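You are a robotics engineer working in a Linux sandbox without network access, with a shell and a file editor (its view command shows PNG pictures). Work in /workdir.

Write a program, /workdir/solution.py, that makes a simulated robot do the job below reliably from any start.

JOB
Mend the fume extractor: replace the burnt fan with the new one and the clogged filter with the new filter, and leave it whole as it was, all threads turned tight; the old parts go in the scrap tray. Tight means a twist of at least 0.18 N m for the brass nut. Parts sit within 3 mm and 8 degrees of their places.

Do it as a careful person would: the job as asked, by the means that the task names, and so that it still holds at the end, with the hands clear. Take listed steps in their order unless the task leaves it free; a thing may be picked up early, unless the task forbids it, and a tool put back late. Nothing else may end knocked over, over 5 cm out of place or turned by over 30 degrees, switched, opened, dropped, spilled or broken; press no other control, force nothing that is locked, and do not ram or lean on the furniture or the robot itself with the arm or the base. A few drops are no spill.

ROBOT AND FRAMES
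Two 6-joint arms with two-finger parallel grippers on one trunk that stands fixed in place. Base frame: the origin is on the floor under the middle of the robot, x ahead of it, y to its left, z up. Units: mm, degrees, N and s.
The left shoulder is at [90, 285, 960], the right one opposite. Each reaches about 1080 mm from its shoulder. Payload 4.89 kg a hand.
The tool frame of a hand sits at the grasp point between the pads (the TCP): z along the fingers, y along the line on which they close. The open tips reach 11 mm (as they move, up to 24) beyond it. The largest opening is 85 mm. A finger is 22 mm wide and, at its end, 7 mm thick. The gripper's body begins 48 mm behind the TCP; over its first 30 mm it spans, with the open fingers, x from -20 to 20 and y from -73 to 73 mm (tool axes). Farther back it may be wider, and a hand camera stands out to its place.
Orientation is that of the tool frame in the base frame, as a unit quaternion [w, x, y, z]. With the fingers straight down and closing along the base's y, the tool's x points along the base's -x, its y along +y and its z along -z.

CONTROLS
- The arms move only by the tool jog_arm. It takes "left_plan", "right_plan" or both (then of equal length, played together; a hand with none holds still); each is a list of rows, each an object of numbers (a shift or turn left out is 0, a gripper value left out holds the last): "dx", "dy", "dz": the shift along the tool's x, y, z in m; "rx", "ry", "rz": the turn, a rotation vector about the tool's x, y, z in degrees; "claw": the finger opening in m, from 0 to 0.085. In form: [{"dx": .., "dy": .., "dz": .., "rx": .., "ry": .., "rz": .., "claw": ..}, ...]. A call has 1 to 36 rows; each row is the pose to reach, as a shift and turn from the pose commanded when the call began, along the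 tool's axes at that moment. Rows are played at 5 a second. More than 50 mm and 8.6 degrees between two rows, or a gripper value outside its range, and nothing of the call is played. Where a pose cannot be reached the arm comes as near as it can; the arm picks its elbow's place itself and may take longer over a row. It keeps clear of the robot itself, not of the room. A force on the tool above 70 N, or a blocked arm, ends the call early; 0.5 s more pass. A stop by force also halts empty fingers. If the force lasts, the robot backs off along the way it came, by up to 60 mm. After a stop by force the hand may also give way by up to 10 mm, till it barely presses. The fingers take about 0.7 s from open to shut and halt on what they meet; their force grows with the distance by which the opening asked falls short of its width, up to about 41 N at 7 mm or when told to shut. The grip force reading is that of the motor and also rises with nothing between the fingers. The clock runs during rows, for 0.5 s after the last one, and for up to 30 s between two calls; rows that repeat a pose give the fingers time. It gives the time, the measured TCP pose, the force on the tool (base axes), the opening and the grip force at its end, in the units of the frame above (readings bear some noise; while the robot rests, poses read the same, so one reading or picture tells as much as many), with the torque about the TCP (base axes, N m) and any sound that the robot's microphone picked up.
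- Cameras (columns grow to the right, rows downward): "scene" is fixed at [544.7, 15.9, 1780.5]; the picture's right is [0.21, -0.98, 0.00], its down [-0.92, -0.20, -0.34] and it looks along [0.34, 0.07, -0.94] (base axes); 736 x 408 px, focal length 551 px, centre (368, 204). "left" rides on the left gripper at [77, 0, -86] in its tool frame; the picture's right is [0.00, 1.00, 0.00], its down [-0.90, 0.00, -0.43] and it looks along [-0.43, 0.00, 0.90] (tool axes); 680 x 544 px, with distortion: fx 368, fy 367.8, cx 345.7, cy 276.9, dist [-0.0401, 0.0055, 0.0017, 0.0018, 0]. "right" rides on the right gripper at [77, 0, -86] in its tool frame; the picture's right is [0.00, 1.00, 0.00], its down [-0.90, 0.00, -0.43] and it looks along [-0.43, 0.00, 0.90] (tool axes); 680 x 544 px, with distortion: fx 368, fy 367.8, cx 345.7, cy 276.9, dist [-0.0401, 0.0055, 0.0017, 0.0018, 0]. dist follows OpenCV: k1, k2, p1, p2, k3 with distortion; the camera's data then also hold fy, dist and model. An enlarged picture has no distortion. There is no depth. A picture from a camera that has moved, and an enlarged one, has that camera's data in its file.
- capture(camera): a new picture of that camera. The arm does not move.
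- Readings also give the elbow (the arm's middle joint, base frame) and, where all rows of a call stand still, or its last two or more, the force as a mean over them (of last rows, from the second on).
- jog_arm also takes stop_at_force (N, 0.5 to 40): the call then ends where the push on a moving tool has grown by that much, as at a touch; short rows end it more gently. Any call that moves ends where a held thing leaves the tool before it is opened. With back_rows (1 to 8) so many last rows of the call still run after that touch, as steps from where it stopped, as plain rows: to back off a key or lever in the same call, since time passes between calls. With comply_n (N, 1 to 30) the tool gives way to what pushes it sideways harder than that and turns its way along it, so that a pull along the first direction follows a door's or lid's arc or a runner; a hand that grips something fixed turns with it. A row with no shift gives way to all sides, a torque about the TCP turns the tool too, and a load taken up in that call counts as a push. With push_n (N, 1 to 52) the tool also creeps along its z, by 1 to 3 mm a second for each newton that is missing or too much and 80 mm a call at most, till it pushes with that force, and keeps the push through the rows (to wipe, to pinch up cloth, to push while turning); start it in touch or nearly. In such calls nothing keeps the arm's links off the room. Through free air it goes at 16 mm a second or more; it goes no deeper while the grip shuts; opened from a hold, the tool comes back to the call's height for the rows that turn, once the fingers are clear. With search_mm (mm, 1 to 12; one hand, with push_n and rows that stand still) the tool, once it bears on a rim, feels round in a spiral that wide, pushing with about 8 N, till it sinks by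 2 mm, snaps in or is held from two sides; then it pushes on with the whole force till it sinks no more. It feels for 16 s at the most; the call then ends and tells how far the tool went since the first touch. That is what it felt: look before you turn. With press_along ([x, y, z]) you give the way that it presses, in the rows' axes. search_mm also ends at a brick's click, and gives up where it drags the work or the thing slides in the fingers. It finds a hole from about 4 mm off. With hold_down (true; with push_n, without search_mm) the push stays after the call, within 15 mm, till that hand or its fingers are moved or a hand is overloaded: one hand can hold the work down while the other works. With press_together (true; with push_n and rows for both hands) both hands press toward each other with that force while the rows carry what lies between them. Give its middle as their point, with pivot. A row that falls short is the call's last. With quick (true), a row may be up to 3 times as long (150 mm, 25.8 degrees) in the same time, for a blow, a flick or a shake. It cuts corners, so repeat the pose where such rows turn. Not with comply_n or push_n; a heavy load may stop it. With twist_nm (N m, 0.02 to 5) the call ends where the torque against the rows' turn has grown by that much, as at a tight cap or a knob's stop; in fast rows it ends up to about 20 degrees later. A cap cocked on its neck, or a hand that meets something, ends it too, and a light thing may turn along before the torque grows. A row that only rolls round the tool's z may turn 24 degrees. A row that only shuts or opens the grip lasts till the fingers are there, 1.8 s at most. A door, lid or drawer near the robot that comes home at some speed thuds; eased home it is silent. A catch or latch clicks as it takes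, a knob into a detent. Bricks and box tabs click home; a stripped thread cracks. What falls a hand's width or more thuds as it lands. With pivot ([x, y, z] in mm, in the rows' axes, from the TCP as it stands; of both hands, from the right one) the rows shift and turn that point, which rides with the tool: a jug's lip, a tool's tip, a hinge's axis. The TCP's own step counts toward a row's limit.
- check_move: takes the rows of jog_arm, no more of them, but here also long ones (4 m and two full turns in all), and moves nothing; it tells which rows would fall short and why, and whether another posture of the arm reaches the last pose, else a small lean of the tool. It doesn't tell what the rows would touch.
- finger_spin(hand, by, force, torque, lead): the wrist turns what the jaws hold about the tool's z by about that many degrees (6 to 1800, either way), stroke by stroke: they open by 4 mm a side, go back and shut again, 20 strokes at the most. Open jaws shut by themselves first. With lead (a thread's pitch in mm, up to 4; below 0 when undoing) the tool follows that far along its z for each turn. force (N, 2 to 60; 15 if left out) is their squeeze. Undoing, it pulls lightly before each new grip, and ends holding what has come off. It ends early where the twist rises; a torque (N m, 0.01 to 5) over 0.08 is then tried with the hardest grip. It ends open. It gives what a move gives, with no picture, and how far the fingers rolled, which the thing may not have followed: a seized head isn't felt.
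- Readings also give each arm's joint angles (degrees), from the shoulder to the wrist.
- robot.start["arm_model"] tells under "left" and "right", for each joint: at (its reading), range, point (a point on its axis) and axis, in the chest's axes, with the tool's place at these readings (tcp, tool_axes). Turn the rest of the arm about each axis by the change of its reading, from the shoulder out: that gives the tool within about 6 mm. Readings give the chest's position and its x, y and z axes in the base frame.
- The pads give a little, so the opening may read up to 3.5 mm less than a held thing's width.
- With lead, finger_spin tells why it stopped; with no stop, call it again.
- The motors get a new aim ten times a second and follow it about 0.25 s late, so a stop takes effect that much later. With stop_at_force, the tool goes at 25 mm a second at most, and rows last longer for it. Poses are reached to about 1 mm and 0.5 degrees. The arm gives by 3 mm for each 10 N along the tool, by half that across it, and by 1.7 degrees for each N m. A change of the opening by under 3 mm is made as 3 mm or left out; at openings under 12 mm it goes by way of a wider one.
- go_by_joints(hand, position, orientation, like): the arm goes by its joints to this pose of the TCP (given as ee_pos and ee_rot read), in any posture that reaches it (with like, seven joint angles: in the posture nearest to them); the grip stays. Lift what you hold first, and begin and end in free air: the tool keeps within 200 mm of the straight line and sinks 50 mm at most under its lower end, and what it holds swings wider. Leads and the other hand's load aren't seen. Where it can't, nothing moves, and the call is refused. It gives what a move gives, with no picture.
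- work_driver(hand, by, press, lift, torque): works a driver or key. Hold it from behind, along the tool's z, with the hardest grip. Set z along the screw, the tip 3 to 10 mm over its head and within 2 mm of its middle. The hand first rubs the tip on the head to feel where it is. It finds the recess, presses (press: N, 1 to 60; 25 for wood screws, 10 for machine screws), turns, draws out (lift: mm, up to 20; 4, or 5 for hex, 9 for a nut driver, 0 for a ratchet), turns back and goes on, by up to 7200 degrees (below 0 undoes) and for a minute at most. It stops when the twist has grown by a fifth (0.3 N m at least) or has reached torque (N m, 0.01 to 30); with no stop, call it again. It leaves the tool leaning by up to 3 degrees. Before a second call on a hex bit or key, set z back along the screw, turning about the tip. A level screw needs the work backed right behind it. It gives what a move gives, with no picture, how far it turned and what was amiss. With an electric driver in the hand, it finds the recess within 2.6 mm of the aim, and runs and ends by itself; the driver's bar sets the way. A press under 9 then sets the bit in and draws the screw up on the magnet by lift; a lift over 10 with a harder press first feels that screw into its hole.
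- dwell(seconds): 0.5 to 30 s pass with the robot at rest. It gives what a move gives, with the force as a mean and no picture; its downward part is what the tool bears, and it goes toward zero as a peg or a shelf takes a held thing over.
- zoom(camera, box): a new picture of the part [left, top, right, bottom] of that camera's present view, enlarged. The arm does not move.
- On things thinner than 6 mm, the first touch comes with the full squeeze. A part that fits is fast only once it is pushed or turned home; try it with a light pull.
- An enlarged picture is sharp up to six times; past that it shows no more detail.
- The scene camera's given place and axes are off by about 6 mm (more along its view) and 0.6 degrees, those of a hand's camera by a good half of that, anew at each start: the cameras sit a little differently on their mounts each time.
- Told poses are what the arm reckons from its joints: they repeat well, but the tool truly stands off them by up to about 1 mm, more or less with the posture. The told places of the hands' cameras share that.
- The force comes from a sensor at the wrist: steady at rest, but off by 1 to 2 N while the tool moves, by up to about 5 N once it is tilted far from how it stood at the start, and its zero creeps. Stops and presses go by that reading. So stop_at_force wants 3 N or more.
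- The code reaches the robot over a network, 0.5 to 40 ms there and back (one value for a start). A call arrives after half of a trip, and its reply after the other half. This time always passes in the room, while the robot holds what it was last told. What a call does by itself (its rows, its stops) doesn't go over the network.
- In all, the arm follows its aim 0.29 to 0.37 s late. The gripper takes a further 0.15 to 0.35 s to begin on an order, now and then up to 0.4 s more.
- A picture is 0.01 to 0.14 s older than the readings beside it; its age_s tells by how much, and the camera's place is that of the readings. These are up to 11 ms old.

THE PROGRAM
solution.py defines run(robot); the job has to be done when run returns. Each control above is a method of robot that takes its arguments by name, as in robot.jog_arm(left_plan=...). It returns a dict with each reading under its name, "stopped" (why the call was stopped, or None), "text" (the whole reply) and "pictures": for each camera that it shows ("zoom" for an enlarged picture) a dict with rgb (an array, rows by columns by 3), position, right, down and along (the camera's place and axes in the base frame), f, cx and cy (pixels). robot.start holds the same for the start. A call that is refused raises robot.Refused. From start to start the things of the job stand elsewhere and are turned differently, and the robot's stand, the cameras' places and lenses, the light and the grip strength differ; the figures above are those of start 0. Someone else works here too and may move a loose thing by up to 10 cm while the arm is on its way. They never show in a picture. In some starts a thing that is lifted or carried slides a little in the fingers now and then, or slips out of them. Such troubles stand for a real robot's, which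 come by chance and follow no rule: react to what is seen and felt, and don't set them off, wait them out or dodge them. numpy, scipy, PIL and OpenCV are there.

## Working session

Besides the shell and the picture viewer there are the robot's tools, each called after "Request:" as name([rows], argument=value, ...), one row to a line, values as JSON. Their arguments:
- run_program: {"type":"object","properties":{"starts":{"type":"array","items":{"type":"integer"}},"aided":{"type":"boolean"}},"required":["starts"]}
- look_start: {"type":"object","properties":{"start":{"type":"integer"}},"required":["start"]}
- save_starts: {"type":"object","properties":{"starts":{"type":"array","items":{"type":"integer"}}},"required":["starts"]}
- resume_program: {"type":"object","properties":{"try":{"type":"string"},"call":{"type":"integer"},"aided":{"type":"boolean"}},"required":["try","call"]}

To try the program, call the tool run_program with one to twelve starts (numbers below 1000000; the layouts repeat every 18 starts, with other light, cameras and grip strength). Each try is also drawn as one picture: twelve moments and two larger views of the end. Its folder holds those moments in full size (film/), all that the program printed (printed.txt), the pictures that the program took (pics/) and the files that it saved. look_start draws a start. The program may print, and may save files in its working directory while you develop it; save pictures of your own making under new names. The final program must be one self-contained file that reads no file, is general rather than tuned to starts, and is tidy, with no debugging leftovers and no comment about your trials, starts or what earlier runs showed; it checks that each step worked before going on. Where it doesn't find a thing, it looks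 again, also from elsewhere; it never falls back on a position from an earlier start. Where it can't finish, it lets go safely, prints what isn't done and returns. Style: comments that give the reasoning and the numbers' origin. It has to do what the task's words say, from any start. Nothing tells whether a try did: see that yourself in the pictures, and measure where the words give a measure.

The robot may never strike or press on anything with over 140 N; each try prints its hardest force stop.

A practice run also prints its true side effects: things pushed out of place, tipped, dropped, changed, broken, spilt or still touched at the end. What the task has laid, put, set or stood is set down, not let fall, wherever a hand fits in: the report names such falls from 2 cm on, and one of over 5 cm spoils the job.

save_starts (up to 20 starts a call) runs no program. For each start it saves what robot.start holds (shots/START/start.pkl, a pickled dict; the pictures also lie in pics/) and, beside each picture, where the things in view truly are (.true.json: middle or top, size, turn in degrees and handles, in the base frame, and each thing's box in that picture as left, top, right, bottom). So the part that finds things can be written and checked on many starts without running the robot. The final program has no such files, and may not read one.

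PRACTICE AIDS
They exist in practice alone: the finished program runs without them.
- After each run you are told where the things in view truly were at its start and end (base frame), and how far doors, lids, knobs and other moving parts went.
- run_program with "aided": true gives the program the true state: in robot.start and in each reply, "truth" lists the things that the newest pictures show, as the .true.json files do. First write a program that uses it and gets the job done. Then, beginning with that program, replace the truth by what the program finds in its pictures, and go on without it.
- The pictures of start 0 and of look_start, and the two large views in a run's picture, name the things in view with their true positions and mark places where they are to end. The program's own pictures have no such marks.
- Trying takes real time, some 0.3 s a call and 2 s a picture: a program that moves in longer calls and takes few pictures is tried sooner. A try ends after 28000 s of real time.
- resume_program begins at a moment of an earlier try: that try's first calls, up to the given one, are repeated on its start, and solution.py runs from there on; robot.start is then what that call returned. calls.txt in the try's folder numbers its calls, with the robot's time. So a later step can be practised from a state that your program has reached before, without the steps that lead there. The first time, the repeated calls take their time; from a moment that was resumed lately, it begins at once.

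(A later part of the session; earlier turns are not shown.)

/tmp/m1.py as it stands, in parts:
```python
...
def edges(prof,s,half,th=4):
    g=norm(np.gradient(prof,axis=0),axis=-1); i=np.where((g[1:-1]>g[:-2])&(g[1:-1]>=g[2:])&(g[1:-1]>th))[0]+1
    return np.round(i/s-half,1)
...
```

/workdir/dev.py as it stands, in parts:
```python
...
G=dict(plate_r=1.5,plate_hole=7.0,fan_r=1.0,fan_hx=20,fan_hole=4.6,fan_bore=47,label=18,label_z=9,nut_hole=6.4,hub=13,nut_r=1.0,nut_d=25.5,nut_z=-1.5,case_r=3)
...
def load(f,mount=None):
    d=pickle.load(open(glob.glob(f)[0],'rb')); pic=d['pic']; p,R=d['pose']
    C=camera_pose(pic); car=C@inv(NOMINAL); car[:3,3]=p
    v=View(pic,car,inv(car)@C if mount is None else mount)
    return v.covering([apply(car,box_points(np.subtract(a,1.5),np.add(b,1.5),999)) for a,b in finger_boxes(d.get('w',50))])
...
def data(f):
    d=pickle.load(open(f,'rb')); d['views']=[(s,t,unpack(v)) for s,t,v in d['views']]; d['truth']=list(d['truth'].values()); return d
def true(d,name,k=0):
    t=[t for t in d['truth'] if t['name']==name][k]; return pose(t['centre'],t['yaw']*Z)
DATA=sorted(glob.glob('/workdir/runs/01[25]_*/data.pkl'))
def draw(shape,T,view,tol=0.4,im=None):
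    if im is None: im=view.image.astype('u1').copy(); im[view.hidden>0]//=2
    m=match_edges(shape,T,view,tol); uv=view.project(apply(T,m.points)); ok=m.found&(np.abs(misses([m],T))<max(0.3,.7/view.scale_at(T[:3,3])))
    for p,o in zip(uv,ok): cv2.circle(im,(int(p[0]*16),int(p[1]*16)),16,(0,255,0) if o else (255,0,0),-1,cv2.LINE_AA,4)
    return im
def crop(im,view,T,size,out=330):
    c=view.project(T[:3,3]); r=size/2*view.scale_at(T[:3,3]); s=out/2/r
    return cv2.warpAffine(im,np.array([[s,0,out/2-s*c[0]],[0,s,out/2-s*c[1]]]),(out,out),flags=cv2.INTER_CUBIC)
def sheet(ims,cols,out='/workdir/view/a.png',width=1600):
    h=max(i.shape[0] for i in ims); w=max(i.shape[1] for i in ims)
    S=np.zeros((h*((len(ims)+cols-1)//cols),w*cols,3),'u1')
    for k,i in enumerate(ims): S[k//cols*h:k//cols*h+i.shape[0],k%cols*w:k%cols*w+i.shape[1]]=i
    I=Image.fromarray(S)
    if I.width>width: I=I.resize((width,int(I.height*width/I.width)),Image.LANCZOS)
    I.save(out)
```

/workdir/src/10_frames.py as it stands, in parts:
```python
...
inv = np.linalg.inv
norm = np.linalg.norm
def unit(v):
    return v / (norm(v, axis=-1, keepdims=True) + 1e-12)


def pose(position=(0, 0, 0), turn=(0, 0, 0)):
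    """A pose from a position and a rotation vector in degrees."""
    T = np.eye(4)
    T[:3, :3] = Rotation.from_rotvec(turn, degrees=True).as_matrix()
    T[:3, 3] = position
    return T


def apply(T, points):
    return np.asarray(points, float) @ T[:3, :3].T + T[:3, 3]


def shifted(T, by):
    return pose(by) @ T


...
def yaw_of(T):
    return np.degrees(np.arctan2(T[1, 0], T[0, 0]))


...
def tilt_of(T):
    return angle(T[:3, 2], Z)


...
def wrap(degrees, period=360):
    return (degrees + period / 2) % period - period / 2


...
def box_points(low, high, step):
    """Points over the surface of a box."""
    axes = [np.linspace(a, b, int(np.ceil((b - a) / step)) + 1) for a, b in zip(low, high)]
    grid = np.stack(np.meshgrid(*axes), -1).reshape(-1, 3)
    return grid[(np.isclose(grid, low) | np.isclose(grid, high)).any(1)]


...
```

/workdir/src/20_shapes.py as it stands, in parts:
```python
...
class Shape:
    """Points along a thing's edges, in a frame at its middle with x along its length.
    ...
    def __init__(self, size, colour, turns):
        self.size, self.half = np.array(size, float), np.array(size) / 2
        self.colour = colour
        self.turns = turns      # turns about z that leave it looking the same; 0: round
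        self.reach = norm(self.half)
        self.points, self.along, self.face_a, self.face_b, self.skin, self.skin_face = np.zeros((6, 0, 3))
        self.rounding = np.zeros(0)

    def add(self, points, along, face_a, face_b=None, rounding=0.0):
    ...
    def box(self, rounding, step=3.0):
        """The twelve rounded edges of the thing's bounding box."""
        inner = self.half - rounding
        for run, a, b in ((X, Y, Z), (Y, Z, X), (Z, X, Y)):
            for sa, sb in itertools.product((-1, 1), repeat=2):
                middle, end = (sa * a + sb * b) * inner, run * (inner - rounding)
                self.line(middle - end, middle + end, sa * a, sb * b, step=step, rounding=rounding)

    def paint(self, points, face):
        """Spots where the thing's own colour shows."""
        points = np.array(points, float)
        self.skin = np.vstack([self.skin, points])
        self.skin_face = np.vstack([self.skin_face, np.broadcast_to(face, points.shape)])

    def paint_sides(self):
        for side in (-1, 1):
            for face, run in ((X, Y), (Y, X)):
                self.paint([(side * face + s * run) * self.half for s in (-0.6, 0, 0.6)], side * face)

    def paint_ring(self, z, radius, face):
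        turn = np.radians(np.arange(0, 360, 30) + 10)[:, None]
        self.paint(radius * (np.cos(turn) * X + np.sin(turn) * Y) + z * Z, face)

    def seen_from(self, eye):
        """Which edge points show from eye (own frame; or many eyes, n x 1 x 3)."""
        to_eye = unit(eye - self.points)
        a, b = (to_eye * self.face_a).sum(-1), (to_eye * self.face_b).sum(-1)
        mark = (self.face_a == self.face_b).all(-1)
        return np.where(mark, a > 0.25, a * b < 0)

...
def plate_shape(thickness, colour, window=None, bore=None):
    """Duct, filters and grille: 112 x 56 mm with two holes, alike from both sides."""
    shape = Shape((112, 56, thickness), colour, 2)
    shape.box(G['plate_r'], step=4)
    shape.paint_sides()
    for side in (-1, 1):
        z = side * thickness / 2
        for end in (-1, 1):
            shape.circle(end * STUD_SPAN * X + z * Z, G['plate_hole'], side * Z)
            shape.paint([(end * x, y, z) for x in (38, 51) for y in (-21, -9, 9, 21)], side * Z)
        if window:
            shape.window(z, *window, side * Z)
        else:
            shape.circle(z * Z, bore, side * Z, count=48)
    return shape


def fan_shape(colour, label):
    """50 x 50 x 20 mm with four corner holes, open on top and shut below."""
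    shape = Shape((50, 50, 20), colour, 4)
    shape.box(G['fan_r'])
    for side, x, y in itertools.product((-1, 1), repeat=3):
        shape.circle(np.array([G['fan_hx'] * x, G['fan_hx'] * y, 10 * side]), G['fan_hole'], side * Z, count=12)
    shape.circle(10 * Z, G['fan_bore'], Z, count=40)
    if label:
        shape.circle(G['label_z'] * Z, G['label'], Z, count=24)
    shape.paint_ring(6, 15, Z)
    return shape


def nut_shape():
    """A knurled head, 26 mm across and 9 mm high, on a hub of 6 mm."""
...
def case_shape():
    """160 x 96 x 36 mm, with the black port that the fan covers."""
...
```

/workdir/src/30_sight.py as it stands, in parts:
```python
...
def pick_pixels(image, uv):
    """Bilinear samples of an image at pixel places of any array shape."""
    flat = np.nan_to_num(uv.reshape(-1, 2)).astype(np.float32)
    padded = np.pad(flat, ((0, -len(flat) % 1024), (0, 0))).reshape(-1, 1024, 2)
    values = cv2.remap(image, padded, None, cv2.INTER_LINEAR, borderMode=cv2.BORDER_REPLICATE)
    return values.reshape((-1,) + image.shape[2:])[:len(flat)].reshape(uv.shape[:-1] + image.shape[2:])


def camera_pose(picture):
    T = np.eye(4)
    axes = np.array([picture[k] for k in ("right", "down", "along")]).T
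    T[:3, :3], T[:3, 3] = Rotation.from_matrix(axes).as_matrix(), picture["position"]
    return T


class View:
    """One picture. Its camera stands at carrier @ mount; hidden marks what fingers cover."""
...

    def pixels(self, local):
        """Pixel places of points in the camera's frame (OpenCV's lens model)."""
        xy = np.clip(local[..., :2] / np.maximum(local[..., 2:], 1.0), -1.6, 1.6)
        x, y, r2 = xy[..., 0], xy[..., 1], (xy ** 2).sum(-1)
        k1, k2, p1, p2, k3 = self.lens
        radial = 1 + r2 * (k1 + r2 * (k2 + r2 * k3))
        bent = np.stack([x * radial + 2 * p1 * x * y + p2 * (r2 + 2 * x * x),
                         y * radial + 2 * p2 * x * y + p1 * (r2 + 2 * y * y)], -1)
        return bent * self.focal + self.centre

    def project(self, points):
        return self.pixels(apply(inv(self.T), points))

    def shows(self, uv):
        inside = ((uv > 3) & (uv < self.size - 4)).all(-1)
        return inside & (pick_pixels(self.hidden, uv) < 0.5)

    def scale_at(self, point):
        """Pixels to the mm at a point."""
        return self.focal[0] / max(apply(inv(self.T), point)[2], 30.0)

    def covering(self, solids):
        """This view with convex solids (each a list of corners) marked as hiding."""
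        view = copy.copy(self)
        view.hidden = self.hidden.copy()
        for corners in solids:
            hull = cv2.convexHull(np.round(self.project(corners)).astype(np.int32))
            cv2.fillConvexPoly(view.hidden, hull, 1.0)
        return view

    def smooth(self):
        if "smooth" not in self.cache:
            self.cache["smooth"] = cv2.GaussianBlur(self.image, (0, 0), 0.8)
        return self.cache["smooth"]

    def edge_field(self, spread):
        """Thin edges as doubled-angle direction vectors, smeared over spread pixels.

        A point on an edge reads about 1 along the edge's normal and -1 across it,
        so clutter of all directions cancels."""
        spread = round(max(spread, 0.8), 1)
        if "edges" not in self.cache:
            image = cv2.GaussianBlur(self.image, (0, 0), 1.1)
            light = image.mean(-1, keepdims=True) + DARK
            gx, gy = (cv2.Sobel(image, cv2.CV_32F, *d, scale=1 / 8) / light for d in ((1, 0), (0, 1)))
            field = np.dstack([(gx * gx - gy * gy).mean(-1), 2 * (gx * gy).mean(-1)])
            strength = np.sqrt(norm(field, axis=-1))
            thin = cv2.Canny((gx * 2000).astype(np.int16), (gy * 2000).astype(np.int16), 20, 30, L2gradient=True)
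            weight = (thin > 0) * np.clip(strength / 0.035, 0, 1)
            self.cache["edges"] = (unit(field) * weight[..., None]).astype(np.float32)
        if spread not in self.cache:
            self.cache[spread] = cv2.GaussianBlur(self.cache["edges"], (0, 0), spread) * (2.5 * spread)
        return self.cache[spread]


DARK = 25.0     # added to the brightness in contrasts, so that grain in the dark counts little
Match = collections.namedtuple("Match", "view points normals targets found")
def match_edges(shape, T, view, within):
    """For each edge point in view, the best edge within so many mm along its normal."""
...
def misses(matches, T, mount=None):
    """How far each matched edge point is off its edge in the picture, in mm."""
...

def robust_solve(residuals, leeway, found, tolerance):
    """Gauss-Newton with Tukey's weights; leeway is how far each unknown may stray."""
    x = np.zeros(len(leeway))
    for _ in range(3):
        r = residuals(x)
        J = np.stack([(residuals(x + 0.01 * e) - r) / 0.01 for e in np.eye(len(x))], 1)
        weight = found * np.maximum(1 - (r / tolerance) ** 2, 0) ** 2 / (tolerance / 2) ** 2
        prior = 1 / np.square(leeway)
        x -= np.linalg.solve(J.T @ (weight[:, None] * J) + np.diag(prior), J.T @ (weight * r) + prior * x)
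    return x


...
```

View /workdir/view/a.png

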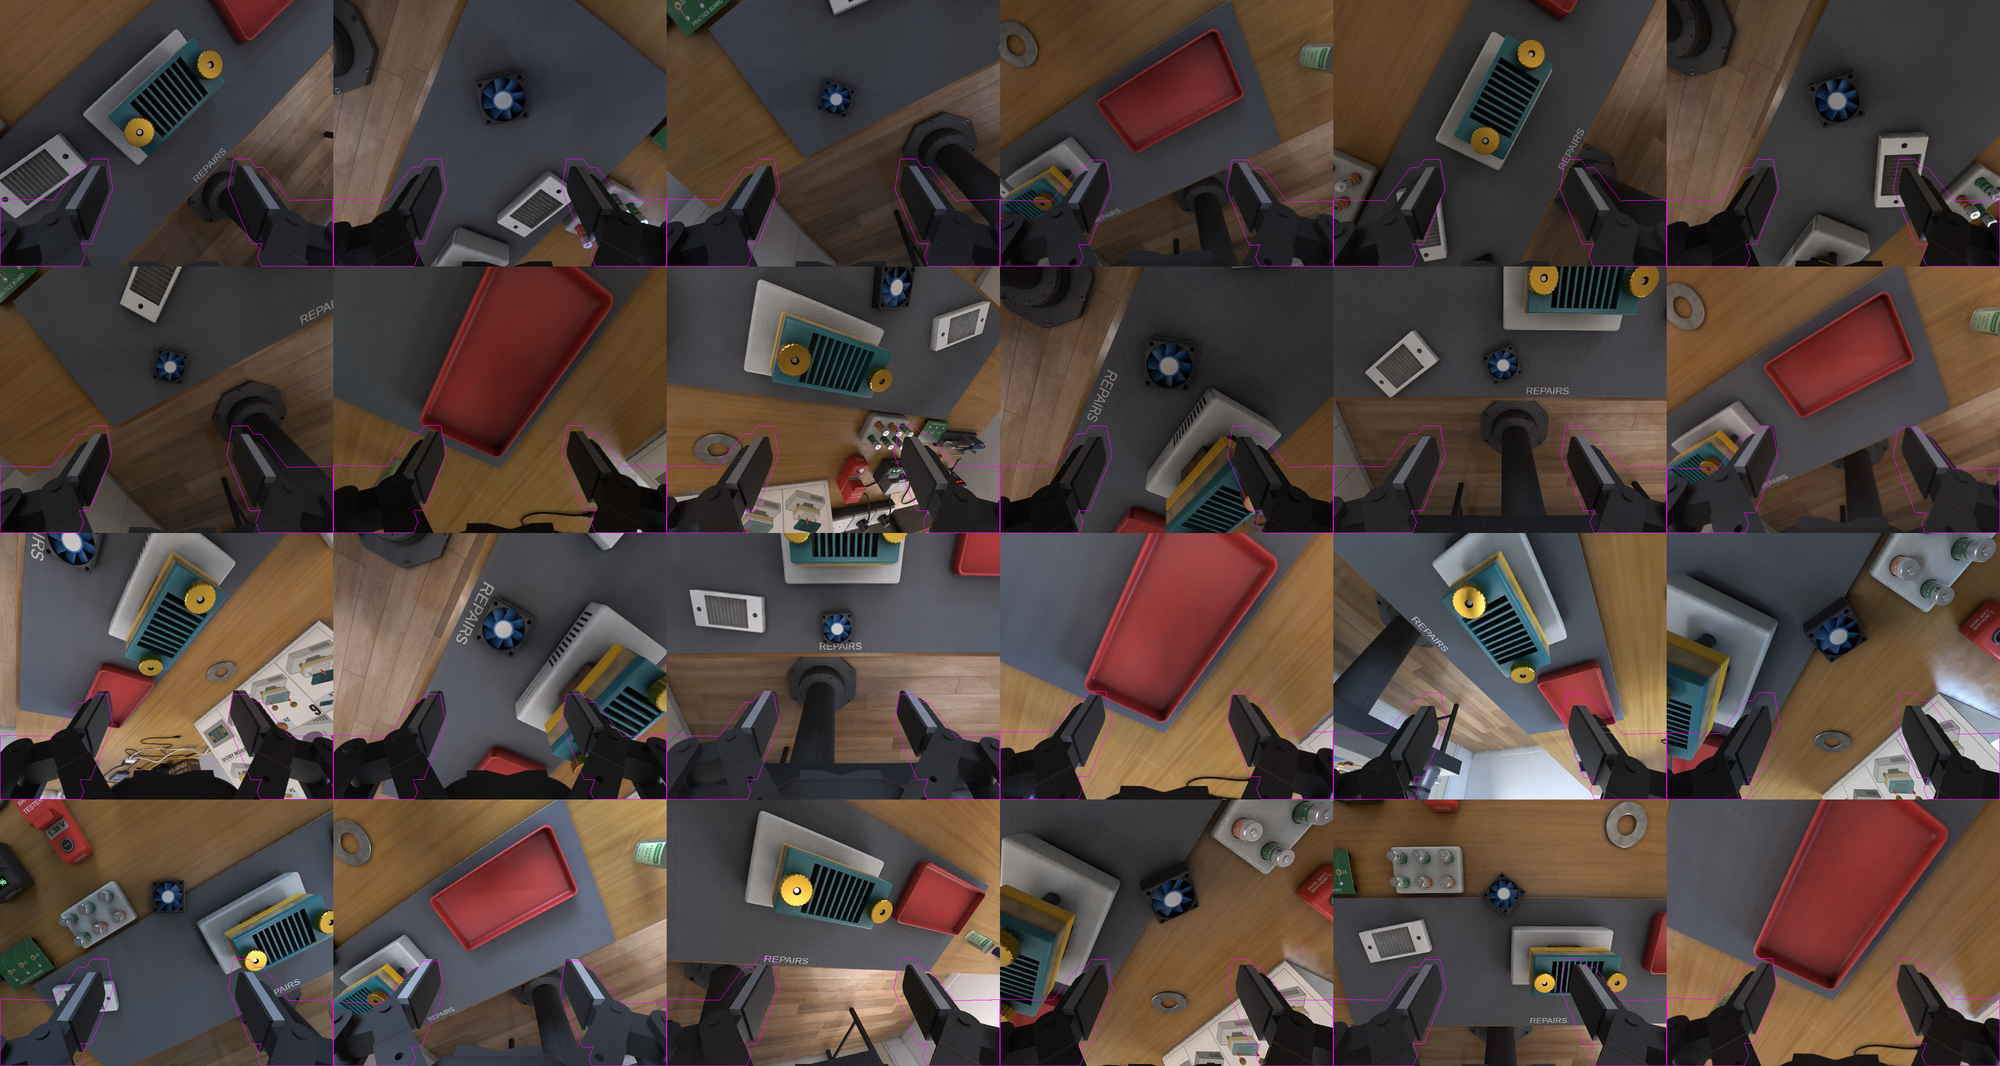

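```bash
cd /workdir && cat > t2.py <<'EOF'
from dev import *
S=collections.defaultdict(list)
shapes={'intake grille':plate_shape(10,'',window=(67,46)),'new filter':plate_shape(16,'',window=(67,46)),'new fan':fan_shape('',True),'brass nut':nut_shape()}
def hsv(c): return cv2.cvtColor(np.float32(c).reshape(-1,1,3)/255,cv2.COLOR_RGB2HSV)[:,0]
def samp(v,P,name):
    uv=v.project(P); ok=v.shows(uv)
    if ok.sum()>3: S[name].append(np.median(hsv(pick_pixels(v.smooth(),uv[ok])),0))
for f in DATA:
    d=data(f); sc=View(d['scene'],camera_pose(d['scene']),np.eye(4))
    g=true(d,'intake grille')
    for side,tag,v in d['views']+[('s','scene',sc)]:
        pre='S ' if side=='s' else 'H '
        for n,sh in shapes.items():
            if (tag=='cal')!=(n in('intake grille','brass nut')) and side!='s' or tag in('new fan','new filter','scrap') and tag!=n: continue
            samp(v,apply(true(d,n),sh.skin[sh.skin_face[:,2]>.5]),pre+n)
        c=g[:3,3]
        samp(v,c+np.array([(x,y,-91) for x in(-130,-100,-80) for y in (-150,-120,-90)]),pre+'mat')
        samp(v,c+np.array([(x,y,-103) for x in(130,150,170) for y in (-50,0,50)]),pre+'wood')
        if tag in('cal','scene'): samp(v,c+np.array([(x,y,-55) for x in(-40,0,40) for y in (-72,72)]),pre+'case')
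        if tag in('scrap','scene'): samp(v,c+np.array([(20+x,-270+y,-87) for x in(-20,0,20) for y in (-50,0,50)]),pre+'tray')
for n,f,T,sh in (('clogged','10',840,plate_shape(16,'',window=(67,46))),('duct','14',825,plate_shape(14,'',bore=45)),('burnt','19',808,fan_shape('',False))):
    samp(load('runs/005_start1/snap_%s*'%f),apply(pose((817,-50,T),-90*Z),sh.skin[sh.skin_face[:,2]>.5]),n)
for n in sorted(S):
    a=np.array(S[n]); print('%-16s'%n,len(a),*[np.percentile(a[:,k],[0,10,50,90,100]) for k in range(3)])
EOF
python t2.py
```

```text
H brass nut      84 [36.94 38.31 40.15 43.32 44.77] [0.39 0.66 0.75 0.8  0.86] [0.24 0.33 0.46 0.69 1.  ]
H case           84 [ 14.85  26.88 198.67 229.01 292.66] [0.02 0.03 0.08 0.26 0.65] [0.24 0.36 0.5  0.64 0.74]
H intake grille  84 [ 64.99 140.3  184.88 192.03 194.3 ] [0.41 0.47 0.52 0.6  0.71] [0.19 0.24 0.33 0.43 0.48]
H mat            76 [141.98 215.62 229.22 244.46 272.43] [0.01 0.04 0.1  0.2  0.32] [0.15 0.23 0.32 0.42 0.49]
H new fan        14 [213.4  213.6  214.45 215.43 216.02] [0.63 0.69 0.72 0.74 0.75] [0.17 0.21 0.27 0.31 0.39]
H new filter     14 [ 11.42  16.09 210.08 288.22 351.39] [0.03 0.03 0.06 0.1  0.11] [0.56 0.57 0.71 0.76 0.81]
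H tray           14 [  0.24   0.47   2.31 358.48 359.55] [0.58 0.59 0.63 0.66 0.68] [0.38 0.4  0.52 0.62 0.63]
H wood           89 [27.85 28.69 30.33 32.84 33.7 ] [0.43 0.48 0.55 0.6  0.62] [0.3  0.35 0.43 0.56 0.61]
S brass nut      7 [34.56 36.17 39.98 46.38 54.45] [0.25 0.4  0.57 0.73 0.77] [0.25 0.31 0.4  0.71 0.88]
S case           7 [ 20.82  27.76 131.81 280.91 338.13] [0.01 0.01 0.04 0.08 0.09] [0.32 0.35 0.46 0.53 0.58]
S intake grille  7 [ 81.26 105.58 176.21 186.87 188.71] [0.2  0.25 0.36 0.46 0.47] [0.2  0.23 0.26 0.35 0.38]
S mat            7 [221.46 223.25 230.54 246.93 247.49] [0.04 0.05 0.09 0.13 0.17] [0.26 0.27 0.31 0.33 0.34]
S new fan        7 [216.7  216.82 220.7  233.78 251.42] [0.06 0.14 0.37 0.58 0.58] [0.06 0.12 0.27 0.29 0.29]
S new filter     7 [ 12.08  19.04 219.98 333.4  336.07] [0.03 0.03 0.05 0.07 0.08] [0.45 0.47 0.57 0.67 0.71]
S tray           7 [  1.01   1.42 356.98 359.55 359.59] [0.59 0.61 0.65 0.69 0.69] [0.44 0.45 0.52 0.58 0.58]
S wood           7 [ 26.79  27.85  30.19 104.39 213.79] [0.09 0.29 0.49 0.6  0.61] [0.32 0.35 0.4  0.55 0.58]
burnt            1 [18.71 18.71 18.71 18.71 18.71] [0.49 0.49 0.49 0.49 0.49] [0.13 0.13 0.13 0.13 0.13]
clogged          1 [36.83 36.83 36.83 36.83 36.83] [0.33 0.33 0.33 0.33 0.33] [0.37 0.37 0.37 0.37 0.37]
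duct             1 [43.16 43.16 43.16 43.16 43.16] [0.8 0.8 0.8 0.8 0.8] [0.56 0.56 0.56 0.56 0.56]
```

```bash
cd /workdir && python - <<'EOF'
s=open('src/20_shapes.py').read()
s=s.replace('''        self.rounding = np.zeros(0)
''','''        self.rounding, self.skin_colour = np.zeros(0), np.zeros(0, str)
''')
s=s.replace('''    def paint(self, points, face):
        """Spots where the thing's own colour shows."""
''','''    def paint(self, points, face, colour=None):
        """Spots where the thing's colour shows, or another."""
''')
s=s.replace('''np.broadcast_to(face, points.shape)])

    def paint_sides(self):
        for side in (-1, 1):
            for face, run in ((X, Y), (Y, X)):
                self.paint([(side * face + s * run) * self.half for s in (-0.6, 0, 0.6)], side * face)

    def paint_ring(self, z, radius, face):
        turn = np.radians(np.arange(0, 360, 30) + 10)[:, None]
        self.paint(radius * (np.cos(turn) * X + np.sin(turn) * Y) + z * Z, face)
''','''np.broadcast_to(face, points.shape)])
        self.skin_colour = np.append(self.skin_colour, [colour or self.colour] * len(points))

    def paint_sides(self, colour=None):
        for side in (-1, 1):
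            for face, run in ((X, Y), (Y, X)):
                self.paint([(side * face + s * run) * self.half for s in (-0.6, 0, 0.6)], side * face, colour)

    def paint_ring(self, z, radius, face, colour=None):
        turn = np.radians(np.arange(0, 360, 30) + 10)[:, None]
        self.paint(radius * (np.cos(turn) * X + np.sin(turn) * Y) + z * Z, face, colour)
''')
s=s.replace('def fan_shape(colour, label):','def fan_shape(colour, frame, label):')
s=s.replace('''    shape.paint_ring(6, 15, Z)
''','''    shape.paint_ring(6, 15, Z)
    shape.paint_ring(-10, 15, -Z, frame)
    shape.paint_sides(frame)
''')
s=s.rstrip()+'''


def tray_shape():
    """210 x 110 x 24 mm with a 3 mm wall."""
    shape = Shape((210, 110, 24), "red", 2)
    shape.box(2.5, step=6)
    shape.paint([(x, y, 12) for x in (-80, -40, 0, 40, 80) for y in (-35, 0, 35)], Z)
    return shape


'''
open('src/20_shapes.py','w').write(s)

s=open('src/30_sight.py').read()
s=s.replace('''    def edge_field(self, spread):''','''    def colour(self, name):
        """Where the picture has a colour of COLOURS, as a map of 0 to 1."""
        if "hsv" not in self.cache:
            hsv = cv2.cvtColor(self.smooth() / 255, cv2.COLOR_RGB2HSV)
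            # The mat makes up most of what is grey, so it gives the measure of brightness.
            grey = hsv[(hsv[..., 1] < 0.3) & (self.hidden < 0.5), 2]
            hsv[..., 2] /= max(np.percentile(grey, 40), 0.05) if len(grey) else 0.3
            self.cache["hsv"] = hsv
        if name not in self.cache:
            hue, saturation, value = np.moveaxis(self.cache["hsv"], -1, 0)
            (h0, h1), (s0, s1), (v0, v1) = COLOURS[name]
            mask = ((hue - h0) % 360 <= h1 - h0) & (saturation >= s0) & (saturation <= s1) & (value >= v0) & (value <= v1)
            self.cache[name] = mask.astype(np.float32)
        return self.cache[name]

    def edge_field(self, spread):''')
s=s.replace('''DARK = 25.0 ''','''# Ranges of hue, saturation and brightness (the mat's is 1), wide enough for any colour cast.
COLOURS = {
    "teal": ((160, 203), (0.3, 1), (0.25, 9)),
    "blue": ((203, 232), (0.45, 1), (0.25, 9)),
    "yellow": ((34, 62), (0.52, 1), (0.4, 9)),
    "red": ((-15, 12), (0.45, 1), (0.4, 9)),
    "tan": ((22, 55), (0.15, 0.55), (0.5, 9)),
    "brown": ((-5, 36), (0.25, 1), (0, 1.1)),
    "white": ((0, 360), (0, 0.24), (1.2, 99)),
    "grey": ((0, 360), (0, 0.36), (0.5, 1.6)),
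    "black": ((0, 360), (0, 0.6), (0, 0.7)),
}
DARK = 25.0 ''')
i=s.index('def robust_solve')
s=s[:i]+'''def robust_step(residuals, x, leeway, found, tolerance):
    """Gauss-Newton with Tukey's weights; leeway is how far each unknown may stray from 0.

    Neighbouring edge points err alike, so each counts as if good to 1 mm only."""
    prior = 1 / np.square(leeway)
    for _ in range(3):
        r = residuals(x)
        J = np.stack([(residuals(x + 0.01 * e) - r) / 0.01 for e in np.eye(len(x))], 1)
        weight = found * np.maximum(1 - (r / tolerance) ** 2, 0) ** 2
        x = x - np.linalg.solve(J.T @ (weight[:, None] * J) + np.diag(prior), J.T @ (weight * r) + prior * x)
    return x


def nudged(T, x):
    """T shifted by x[:3] and turned about its own middle by x[3:], in the base's axes.
    Takes stacks of either as well."""
    x = np.asarray(x, float)
    out = np.array(np.broadcast_to(T, np.broadcast_shapes(T.shape, x.shape[:-1] + (4, 4))))
    out[..., :3, :3] = Rotation.from_rotvec(x[..., 3:6], degrees=True).as_matrix() @ T[..., :3, :3]
    out[..., :3, 3] += x[..., :3]
    return out


# Which ways a pose is open: shifts along x, y, z and turns about them.
FREE = np.ones(6)
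UPRIGHT = np.array([1, 1, 1, 1e-3, 1e-3, 1])
LEVEL = np.array([1, 1, 1e-3, 1e-3, 1e-3, 1])
Fit = collections.namedtuple("Fit", "T share count colour")
NO_FIT = Fit(None, 0.0, 0, 0.0)


def refine(shape, start, views, ways=FREE):
    """Pull a nearly right pose onto the edges. share: how much of the shape then matches."""
    x = np.zeros(6)
    pixel = max(1 / view.scale_at(start[:3, 3]) for view in views)
    for reach in (1.4, 0.9, 0.5, 0.4):
        matches = [match_edges(shape, nudged(start, x), view, reach) for view in views]
        found = np.concatenate([m.found for m in matches])
        if found.sum() < 20:
            return NO_FIT
        x = robust_step(lambda x: misses(matches, nudged(start, x)), x, 5 * ways, found, max(reach, 1.2 * pixel))
    T = nudged(start, x)
    close = found & (np.abs(misses(matches, T)) < max(0.3, 0.6 * pixel))
    return Fit(T, close.mean(), int(close.sum()), max(colour_scores(shape, T[None], view)[0] for view in views))


def in_camera(view, poses, *vectors):
    """Eyes in the frames of a stack of poses, and (points, directions...) in the camera's frame."""
    local = (inv(view.T) @ poses).astype(np.float32)
    turned = [v.astype(np.float32) @ local[:, :3, :3].transpose(0, 2, 1) for v in vectors]
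    turned[0] += local[:, None, :3, 3]
    return (-local[:, None, :3, 3] @ local[:, :3, :3], *turned)


def colour_scores(shape, poses, view):
    """For each pose, the share of the shape's spots that have their colour."""
    eyes, points = in_camera(view, poses, shape.skin)
    uv = view.pixels(points)
    facing = np.maximum((unit(eyes - shape.skin) * shape.skin_face).sum(-1), 0)
    weight = facing * view.shows(uv)
    right = sum((shape.skin_colour == name) * pick_pixels(view.colour(name), uv) for name in set(shape.skin_colour))
    return (right * weight).sum(1) / np.maximum(weight.sum(1), 0.4 * facing.sum(1) + 1e-6)


def edge_scores(shape, poses, view, spread, stride):
    """For each pose, how well every stride-th edge point lies on an edge, within spread pixels."""
    some = slice(None, None, stride)
    eyes, points, along = in_camera(view, poses, shape.points[some], shape.along[some])
    uv = view.pixels(points)
    dx, dy = np.moveaxis(unit(along[..., :2] * points[..., 2:] - points[..., :2] * along[..., 2:]), -1, 0)
    field = pick_pixels(view.edge_field(spread), uv)
    response = np.clip(field[..., 0] * (dy * dy - dx * dx) - field[..., 1] * 2 * dx * dy, -0.2, 1)
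    facing = shape.seen_from(eyes, some)
    seen = facing & view.shows(uv)
    return (response * seen).sum(1) / np.maximum(seen.sum(1), 0.6 * facing.sum(1) + 1)


def search(shape, poses, views, ways=FREE):
    """The best fit that grows out of a stack of rough poses.

    The best of them are shaken at random, ever less, on ever sharper edges."""
    rng = np.random.default_rng(len(poses))
    middle = np.median(poses[:, :3, 3], axis=0)
    ways = ways * np.repeat([1, 70 / shape.reach], 3)

    def merits(poses, blur, stride):
        return sum(edge_scores(shape, poses, view, blur * view.scale_at(middle), stride)
                   + 0.5 * colour_scores(shape, poses, view) for view in views)

    coarse = min(3.5, shape.reach / 9)
    for blur, keep, stride in ((coarse, 120, 5), (0.7 * coarse, 50, 3), (0.45 * coarse, 20, 3), (0.25 * coarse, 8, 2)):
        merit = merits(poses, blur, stride)
        best = np.argsort(-merit)[:keep]
        poses, merit = poses[best], merit[best]
        for _ in range(8):
            tries = 240 // len(poses)
            steps = rng.normal(size=(tries * len(poses), 6)) * (rng.random((tries * len(poses), 6)) < 0.5)
            new = nudged(np.tile(poses, (tries, 1, 1)), steps * ways * blur)
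            # Depth shows least, so it gets larger steps of its own, along the line of sight.
            sight = unit(new[:, :3, 3] - views[0].T[:3, 3])
            new[:, :3, 3] += sight * rng.normal(size=(len(new), 1)) * 1.5 * blur * ways[2]
            gain = merits(new, blur, stride).reshape(tries, -1)
            pick, each = gain.argmax(0), np.arange(len(poses))
            better = gain[pick, each] > merit
            poses[better] = new.reshape(tries, -1, 4, 4)[pick, each][better]
            merit = np.maximum(merit, gain[pick, each])
    fits = [refine(shape, T, views, np.minimum(ways, 1)) for T in poses[np.argsort(-merit)[:4]]]
    return max(fits, key=lambda fit: fit.count * fit.share * (0.3 + fit.colour))


def scattered(T, shift, turn, ways=FREE, count=600):
    """T and random poses round it, by about shift mm and turn degrees."""
    steps = np.random.default_rng(count).normal(size=(count, 6)) * np.repeat([shift, turn], 3) * ways
    steps[0] = 0
    return nudged(T, steps)


def colour_seeds(shape, view, rests, middle, radius, count=6000):
    """Rough poses that put a spot of the shape on a pixel of its colour, near middle.

    rests is a stack of poses that gives the heights and attitudes to choose from."""
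    rng = np.random.default_rng(count)
    poses = nudged(rests[rng.integers(len(rests), size=count)], np.outer(rng.uniform(0, 360, count), np.eye(6)[5]))
    upward = poses[:, 2, :3] @ shape.skin_face.T + rng.random((count, len(shape.skin)))
    spot = upward.argmax(1)
    eye, found = view.T[:3, 3], []
    for name in set(shape.skin_colour):
        rows, columns = np.nonzero(cv2.erode(view.colour(name), np.ones((2, 2))) > view.hidden)
        rays = view.rays(np.stack([columns, rows], 1)[rng.permutation(len(rows))[:20000]])
        level = eye + rays * ((middle[2] - eye[2]) / np.minimum(rays[:, 2:], -0.05))
        rays = rays[norm(level - middle, axis=1) < radius + shape.reach]
        mine = shape.skin_colour[spot] == name
        if len(rays) and mine.any():
            rays, T = rays[rng.integers(len(rays), size=mine.sum())], poses[mine]
            lever = (T[:, :3, :3] @ shape.skin[spot[mine], :, None])[..., 0]
            T[:, :3, 3] = eye + rays * ((T[:, 2, 3] + lever[:, 2] - eye[2]) / rays[:, 2])[:, None] - lever
            found.append(T)
    return np.concatenate(found) if found else np.zeros((0, 4, 4))


'''
s=s.replace('''    def shows(self, uv):''','''    def rays(self, uv):
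        """Directions of sight through pixels; the slight distortion is left out."""
        return np.column_stack([(uv - self.centre) / self.focal, np.ones(len(uv))]) @ self.T[:3, :3].T

    def shows(self, uv):''')
s=s.replace('''        view.hidden = self.hidden.copy()''','''        view.hidden = self.hidden.copy()''')
open('src/30_sight.py','w').write(s)
s=open('src/20_shapes.py').read()
s=s.replace('''    def seen_from(self, eye):
        """Which edge points show from eye (own frame; or many eyes, n x 1 x 3)."""
        to_eye = unit(eye - self.points)
        a, b = (to_eye * self.face_a).sum(-1), (to_eye * self.face_b).sum(-1)
        mark = (self.face_a == self.face_b).all(-1)
''','''    def seen_from(self, eye, some=slice(None)):
        """Which edge points show from eye (own frame; or many eyes, n x 1 x 3)."""
        to_eye = unit(eye - self.points[some])
        a, b = (to_eye * self.face_a[some]).sum(-1), (to_eye * self.face_b[some]).sum(-1)
        mark = (self.face_a == self.face_b).all(-1)[some]
''')
open('src/20_shapes.py','w').write(s)
EOF
cat > t3.py <<'EOF'
from dev import *
SH={'intake grille':plate_shape(10,'teal',window=(67,46)),'new filter':plate_shape(16,'white',window=(67,46)),'new fan':fan_shape('blue','black',True),'scrap tray':tray_shape()}
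ims=[]
for f in DATA:
    d=data(f); sc=View(d['scene'],camera_pose(d['scene']),np.eye(4))
    for n,sh in SH.items():
        Tt=true(d,n); out=[]
        tag={'intake grille':'cal','scrap tray':'scrap'}.get(n,n)
        for v in [sc]+[v for s,t,v in d['views'] if t==tag][:2]:
            t0=time.time()
            rests=np.array([pose((0,0,Tt[2,3]+dz)) for dz in (-5,0,5)])
            seeds=colour_seeds(sh,v,rests,np.array([750,0,Tt[2,3]]),600)
            fit=search(sh,seeds,[v],UPRIGHT if v is sc else FREE) if len(seeds) else NO_FIT
            if fit.T is None: out.append('none'); continue
            out.append('%s y%5.1f t%4.1f s%.2f c%.2f %.1fs'%(np.round(fit.T[:3,3]-Tt[:3,3]).astype(int),wrap(yaw_of(fit.T)-yaw_of(Tt),360/sh.turns),tilt_of(fit.T),fit.share,fit.colour,time.time()-t0))
        print(f[-11:-9],n[-6:],*out,sep=' | ')
EOF
python t3.py
```

```text
t0 | grille | [3 2 3] y -0.3 t 0.0 s0.77 c0.50 0.6s | [2 0 4] y -2.6 t 8.6 s0.41 c0.69 0.6s | [ -5 -56  12] y -1.7 t 4.6 s0.57 c0.92 0.6s
t0 | filter | [ 5  3 -1] y  0.0 t 0.0 s0.79 c0.96 0.6s | [ 0 -1  2] y  0.2 t 0.5 s0.85 c1.00 0.6s | [0 1 0] y -0.1 t 1.8 s0.89 c1.00 0.6s
t0 | ew fan | [ 6  6 -6] y  0.5 t 0.0 s0.75 c1.00 0.4s | [ 1 -2 -2] y -0.2 t 4.4 s0.71 c0.92 0.5s | [ 0  2 -2] y  0.1 t 2.5 s0.77 c1.00 0.5s
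t0 | p tray | [ 4 -1  0] y -0.2 t 0.0 s0.76 c1.00 0.3s | [1 1 3] y -0.2 t 0.5 s0.65 c1.00 0.4s | [ 1  8 -5] y  0.0 t 3.7 s0.65 c1.00 0.4s
19 | grille | [ 48  31 -25] y 15.0 t 0.0 s0.53 c0.45 0.6s | [ -1 -63  15] y -0.7 t 5.1 s0.42 c1.00 0.6s | [-1  1  3] y -0.1 t 7.5 s0.53 c0.50 0.5s
19 | filter | [ 7 -1 -2] y  1.1 t 0.0 s0.81 c0.61 0.5s | [0 0 6] y -0.9 t15.9 s0.46 c0.97 0.6s | [-2  0  0] y  0.0 t 1.5 s0.93 c1.00 0.6s
19 | ew fan | [-196 -442   -6] y 43.4 t 0.0 s0.44 c0.48 0.5s | [ 3 -2 -3] y -0.1 t 3.8 s0.75 c0.83 0.5s | [-3  1 -4] y -0.2 t 2.9 s0.77 c1.00 0.5s
19 | p tray | [13  5 -4] y  0.3 t 0.0 s0.91 c1.00 0.3s | [1 0 0] y -0.1 t 0.3 s0.97 c1.00 0.4s | [0 1 0] y -0.2 t 0.9 s0.96 c1.00 0.4s
23 | grille | [4 1 0] y -0.4 t 0.0 s0.75 c0.57 0.5s | [ -2 -50  13] y -0.5 t 1.7 s0.54 c0.77 0.6s | [  4 -41  25] y  0.7 t 5.5 s0.47 c0.96 0.6s
23 | filter | [ 2  2 -1] y  0.6 t 0.0 s0.94 c0.76 0.5s | [-1  1  8] y  1.0 t 6.7 s0.56 c0.99 0.6s | [ 3 -1 12] y  0.9 t10.1 s0.68 c0.96 0.6s
23 | ew fan | [ 8 -5 -5] y  0.9 t 0.0 s0.70 c0.57 0.5s | [-1  0  4] y  0.2 t 1.0 s0.77 c0.84 0.5s | [0 0 4] y  0.4 t 1.6 s0.81 c1.00 0.5s
23 | p tray | [ 7 -2 -1] y  0.8 t 0.0 s0.88 c1.00 0.3s | [  5  10 -11] y -0.3 t 4.4 s0.85 c1.00 0.4s | [  3   0 -10] y -0.2 t 2.9 s0.73 c1.00 0.4s
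24 | grille | [-3  3 30] y  0.2 t 0.0 s0.68 c0.38 0.6s | [  3 -62  12] y  1.2 t 8.7 s0.30 c0.99 0.6s | [675 308 -12] y-56.9 t10.4 s0.81 c0.92 0.6s
24 | filter | [  8 -10 -14] y -0.4 t 0.0 s0.99 c1.00 0.5s | [-1  2 -7] y  0.2 t 3.0 s0.72 c1.00 0.6s | [ 2  0 -9] y  0.4 t 2.4 s0.90 c1.00 0.6s
24 | ew fan | [ 3 -5 14] y  0.6 t 0.0 s0.67 c0.99 0.4s | [-1  1 -9] y -0.2 t 2.1 s0.79 c0.94 0.5s | [  2  -1 -11] y  0.1 t 0.7 s0.66 c1.00 0.5s
24 | p tray | [  9 -17 -15] y -1.6 t 0.0 s0.74 c1.00 0.3s | [-2 -6  0] y  0.1 t 0.4 s0.79 c1.00 0.4s | [ 3  8 -3] y  0.1 t 2.6 s0.70 c1.00 0.4s
27 | grille | [-4 -4  0] y  0.1 t 0.0 s0.76 c0.49 0.6s | [-2  2  7] y  0.0 t 2.6 s0.67 c0.62 0.6s | [  2 -63  36] y -0.1 t14.9 s0.62 c0.98 0.6s
27 | filter | [ -2  -2 -11] y -0.4 t 0.0 s0.99 c1.00 0.5s | [ 0 -1  8] y  0.0 t 1.5 s0.73 c0.99 0.6s | [0 0 7] y -0.6 t 1.7 s0.92 c1.00 0.6s
27 | ew fan | [-3 -3 -5] y  2.5 t 0.0 s0.66 c0.91 0.4s | [-1  1  7] y  0.2 t17.1 s0.74 c0.93 0.5s | [-1  2  2] y  2.0 t12.9 s0.87 c0.96 0.5s
27 | p tray | [  4  -7 -11] y -0.2 t 0.0 s0.56 c1.00 0.3s | [-2  2 -3] y  0.2 t 0.7 s0.95 c1.00 0.4s | [  5  -7 -20] y -0.0 t 0.8 s0.56 c1.00 0.4s
30 | grille | [ 0 -2  8] y  0.4 t 0.0 s0.75 c0.65 0.6s | [ -5 -63  10] y -0.5 t 3.5 s0.48 c0.66 0.6s | [-3 -1  4] y -0.5 t 5.9 s0.56 c0.56 0.6s
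30 | filter | [ 7 -7  3] y  0.6 t 0.0 s0.96 c0.82 0.5s | [-2  3  7] y  0.5 t 8.2 s0.57 c0.99 0.6s | [ 2 -2  2] y -0.1 t 0.2 s0.91 c1.00 0.6s
30 | ew fan | [-382   38  -19] y 39.1 t 0.0 s0.46 c0.14 0.5s | [-1  3  0] y -0.3 t19.6 s0.76 c0.79 0.5s | [ 2 -1  2] y  0.0 t20.5 s0.84 c0.91 0.5s
30 | p tray | [ 0 -1 12] y  0.9 t 0.0 s0.77 c0.73 0.3s | [ 3 -7 -7] y -0.5 t 1.8 s0.60 c1.00 0.4s | [-1  0 -2] y -0.3 t 4.1 s0.75 c1.00 0.4s
32 | grille | [  9 -10  -5] y -0.7 t 0.0 s0.81 c0.57 0.6s | [-2 -2  1] y -0.3 t 2.0 s0.66 c0.62 0.6s | [ -5 -56  13] y -0.2 t 9.4 s0.46 c1.00 0.6s
32 | filter | [-283 -711  -11] y 21.6 t 0.0 s0.46 c0.86 0.5s | [3 2 2] y -0.7 t 2.6 s0.64 c1.00 0.6s | [-2 -3  0] y -0.5 t 2.1 s0.88 c1.00 0.6s
32 | ew fan | [ 21 -22 -16] y -1.6 t 0.0 s0.68 c0.74 0.5s | [ 3  1 -1] y -1.0 t 2.2 s0.68 c0.89 0.6s | [-3 -2 -3] y -1.1 t 4.4 s0.67 c1.00 0.6s
32 | p tray | [ 3 -3 -1] y -0.3 t 0.0 s0.90 c0.90 0.3s | [  5  -7 -14] y -0.2 t 4.1 s0.78 c1.00 0.4s | [-7 -5 -7] y -0.1 t 1.3 s0.63 c1.00 0.4s
```

```bash
cd /workdir && python - <<'EOF'
s=open('src/20_shapes.py').read()
s=s.replace('''            shape.paint([(end * x, y, z) for x in (38, 51) for y in (-21, -9, 9, 21)], side * Z)
''','''            shape.paint([(end * x, y, z) for x in (37, 45, 53) for y in (-24, -18, 18, 24)], side * Z)
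        shape.paint([(x, y, z) for x in (-24, -8, 8, 24) for y in (-25.5, 25.5)], side * Z)
''')
s=s.replace('''        self.reach = norm(self.half)
''','''        self.reach = norm(self.half)
        self.corners = box_points(-self.half, self.half, 999)
''')
open('src/20_shapes.py','w').write(s)
s=open('src/30_sight.py').read()
s=s.replace('''def refine(shape, start, views, ways=FREE):''','''def refine(shape, start, views, ways=FREE, reaches=(2.0, 1.4, 1.0, 0.7, 0.5, 0.4)):''')
s=s.replace("for reach in (1.4, 0.9, 0.5, 0.4):","for reach in reaches:")
s=s.replace('''    def smooth(self):''','''    def past(self, shape, T, others):
        """This view with those of the other (shape, pose) masked that stand before a shape at T."""
        solids = []
        for other, place in others:
            corners, eye = apply(inv(place) @ T, shape.corners), apply(inv(place), self.T[:3, 3])
            # The other's face that parts the two; from the shape's side of it, it hides nothing.
            gaps = np.concatenate([corners.min(0) - other.half, -corners.max(0) - other.half])
            if np.concatenate([eye - other.half, -eye - other.half])[gaps.argmax()] < 0:
                solids.append(apply(place, other.corners))
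        return self.covering([s for s in solids if apply(inv(self.T), s)[:, 2].min() > 20])

    def smooth(self):''')
s+='''def solve_mount(mount, sightings):
    """Where a hand's camera truly sits, from things seen out of several attitudes of the hand.

    sightings lists (shape, [(view, pose as seen in it)]). Only the true mount makes the
    views agree. Returns it with the things' poses and the share of edges that match."""
    starts = [seen[0][1] for _, seen in sightings]
    matches = [[match_edges(shape, T, view, 0.5) for view, T in seen] for shape, seen in sightings]
    x = np.zeros(6 + 6 * len(starts))
    leeway = np.concatenate([[3, 3, 3, 0.5, 0.5, 0.5], np.full(6 * len(starts), 20)])

    def unpack(x):
        return nudged(mount, x[:6]), [nudged(T, d) for T, d in zip(starts, x[6:].reshape(-1, 6))]

    def residuals(x):
        trial, poses = unpack(x)
        return np.concatenate([misses(m, T, trial) for m, T in zip(matches, poses)])

    for tolerance in (30, 4, 1.5, 1.0, 0.7, 0.5):
        if tolerance < 1.5:
            trial, poses = unpack(x)
            matches = [[match_edges(shape, T, view.mounted(trial), tolerance) for view, _ in seen]
                       for (shape, seen), T in zip(sightings, poses)]
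        found = np.concatenate([m.found for each in matches for m in each])
        x = robust_step(residuals, x, leeway, found, tolerance)
    return *unpack(x), (found & (np.abs(residuals(x)) < 0.3)).mean()


'''
s=s.replace('''    def pixels(self, local):''','''    def mounted(self, mount):
        view = copy.copy(self)
        view.mount = mount
        return view

    def pixels(self, local):''')
open('src/30_sight.py','w').write(s)
EOF
cat > t4.py <<'EOF'
from dev import *
def calib(d,side,verbose=True):
    g=true(d,'intake grille')
    B=[(plate_shape(10,'teal',window=(G.get('wl',67),G.get('ww',46))),g),(case_shape(),shifted(g,-73*Z)),(nut_shape(),g@pose((45,0,12.5))),(nut_shape(),g@pose((-45,0,12.5))),(plate_shape(30,'yellow',bore=45),shifted(g,-20*Z))]
    V=[v for s,t,v in d['views'] if s==side and t=='cal']; S=[[] for _ in range(4)]; sh=[]
    for v in V:
        f=search(B[0][0],scattered(g,4,2,UPRIGHT),[v.past(*B[0],B[2:4])],UPRIGHT); D=f.T@inv(g)
        for k in range(4):
            vv=v.past(B[k][0],D@B[k][1],[(s,D@T) for j,(s,T) in enumerate(B) if j!=k])
            S[k].append((vv,D@B[k][1]))
        sh.append(f.share)
    m,P,share=solve_mount(V[0].mount,[(B[k][0],S[k]) for k in range(2)])
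    if verbose: print(side[0],np.array(sh),'mount',m[:3,3]-V[0].mount[:3,3],'%.2f'%share,*['%s t%.1f'%(T[:3,3]-B[k][1][:3,3],tilt_of(T)) for k,T in enumerate(P)])
    return m,P,B,[[v.mounted(m) for v,_ in s] for s in S]
if __name__=='__main__':
    R={}
    for f in DATA:
        d=data(f)
        for side in ('left','right'): R[f,side]=calib(d,side)
    m,P,B,S=R[DATA[1],'left']
    sheet([crop(draw(B[0][0],P[0],v,im=draw(B[1][0],P[1],w,im=v.image.astype('u1').copy())),v,P[0],200,600) for v,w in zip(S[0],S[1])],3,width=1800)
    pickle.dump({k:v[0] for k,v in R.items()},open('mounts.pkl','wb'))
EOF
time python t4.py
```

```text
Still running in the background as job /tmp/bash_jobs.1000/cdf48540cb48 (pid 2471).
```

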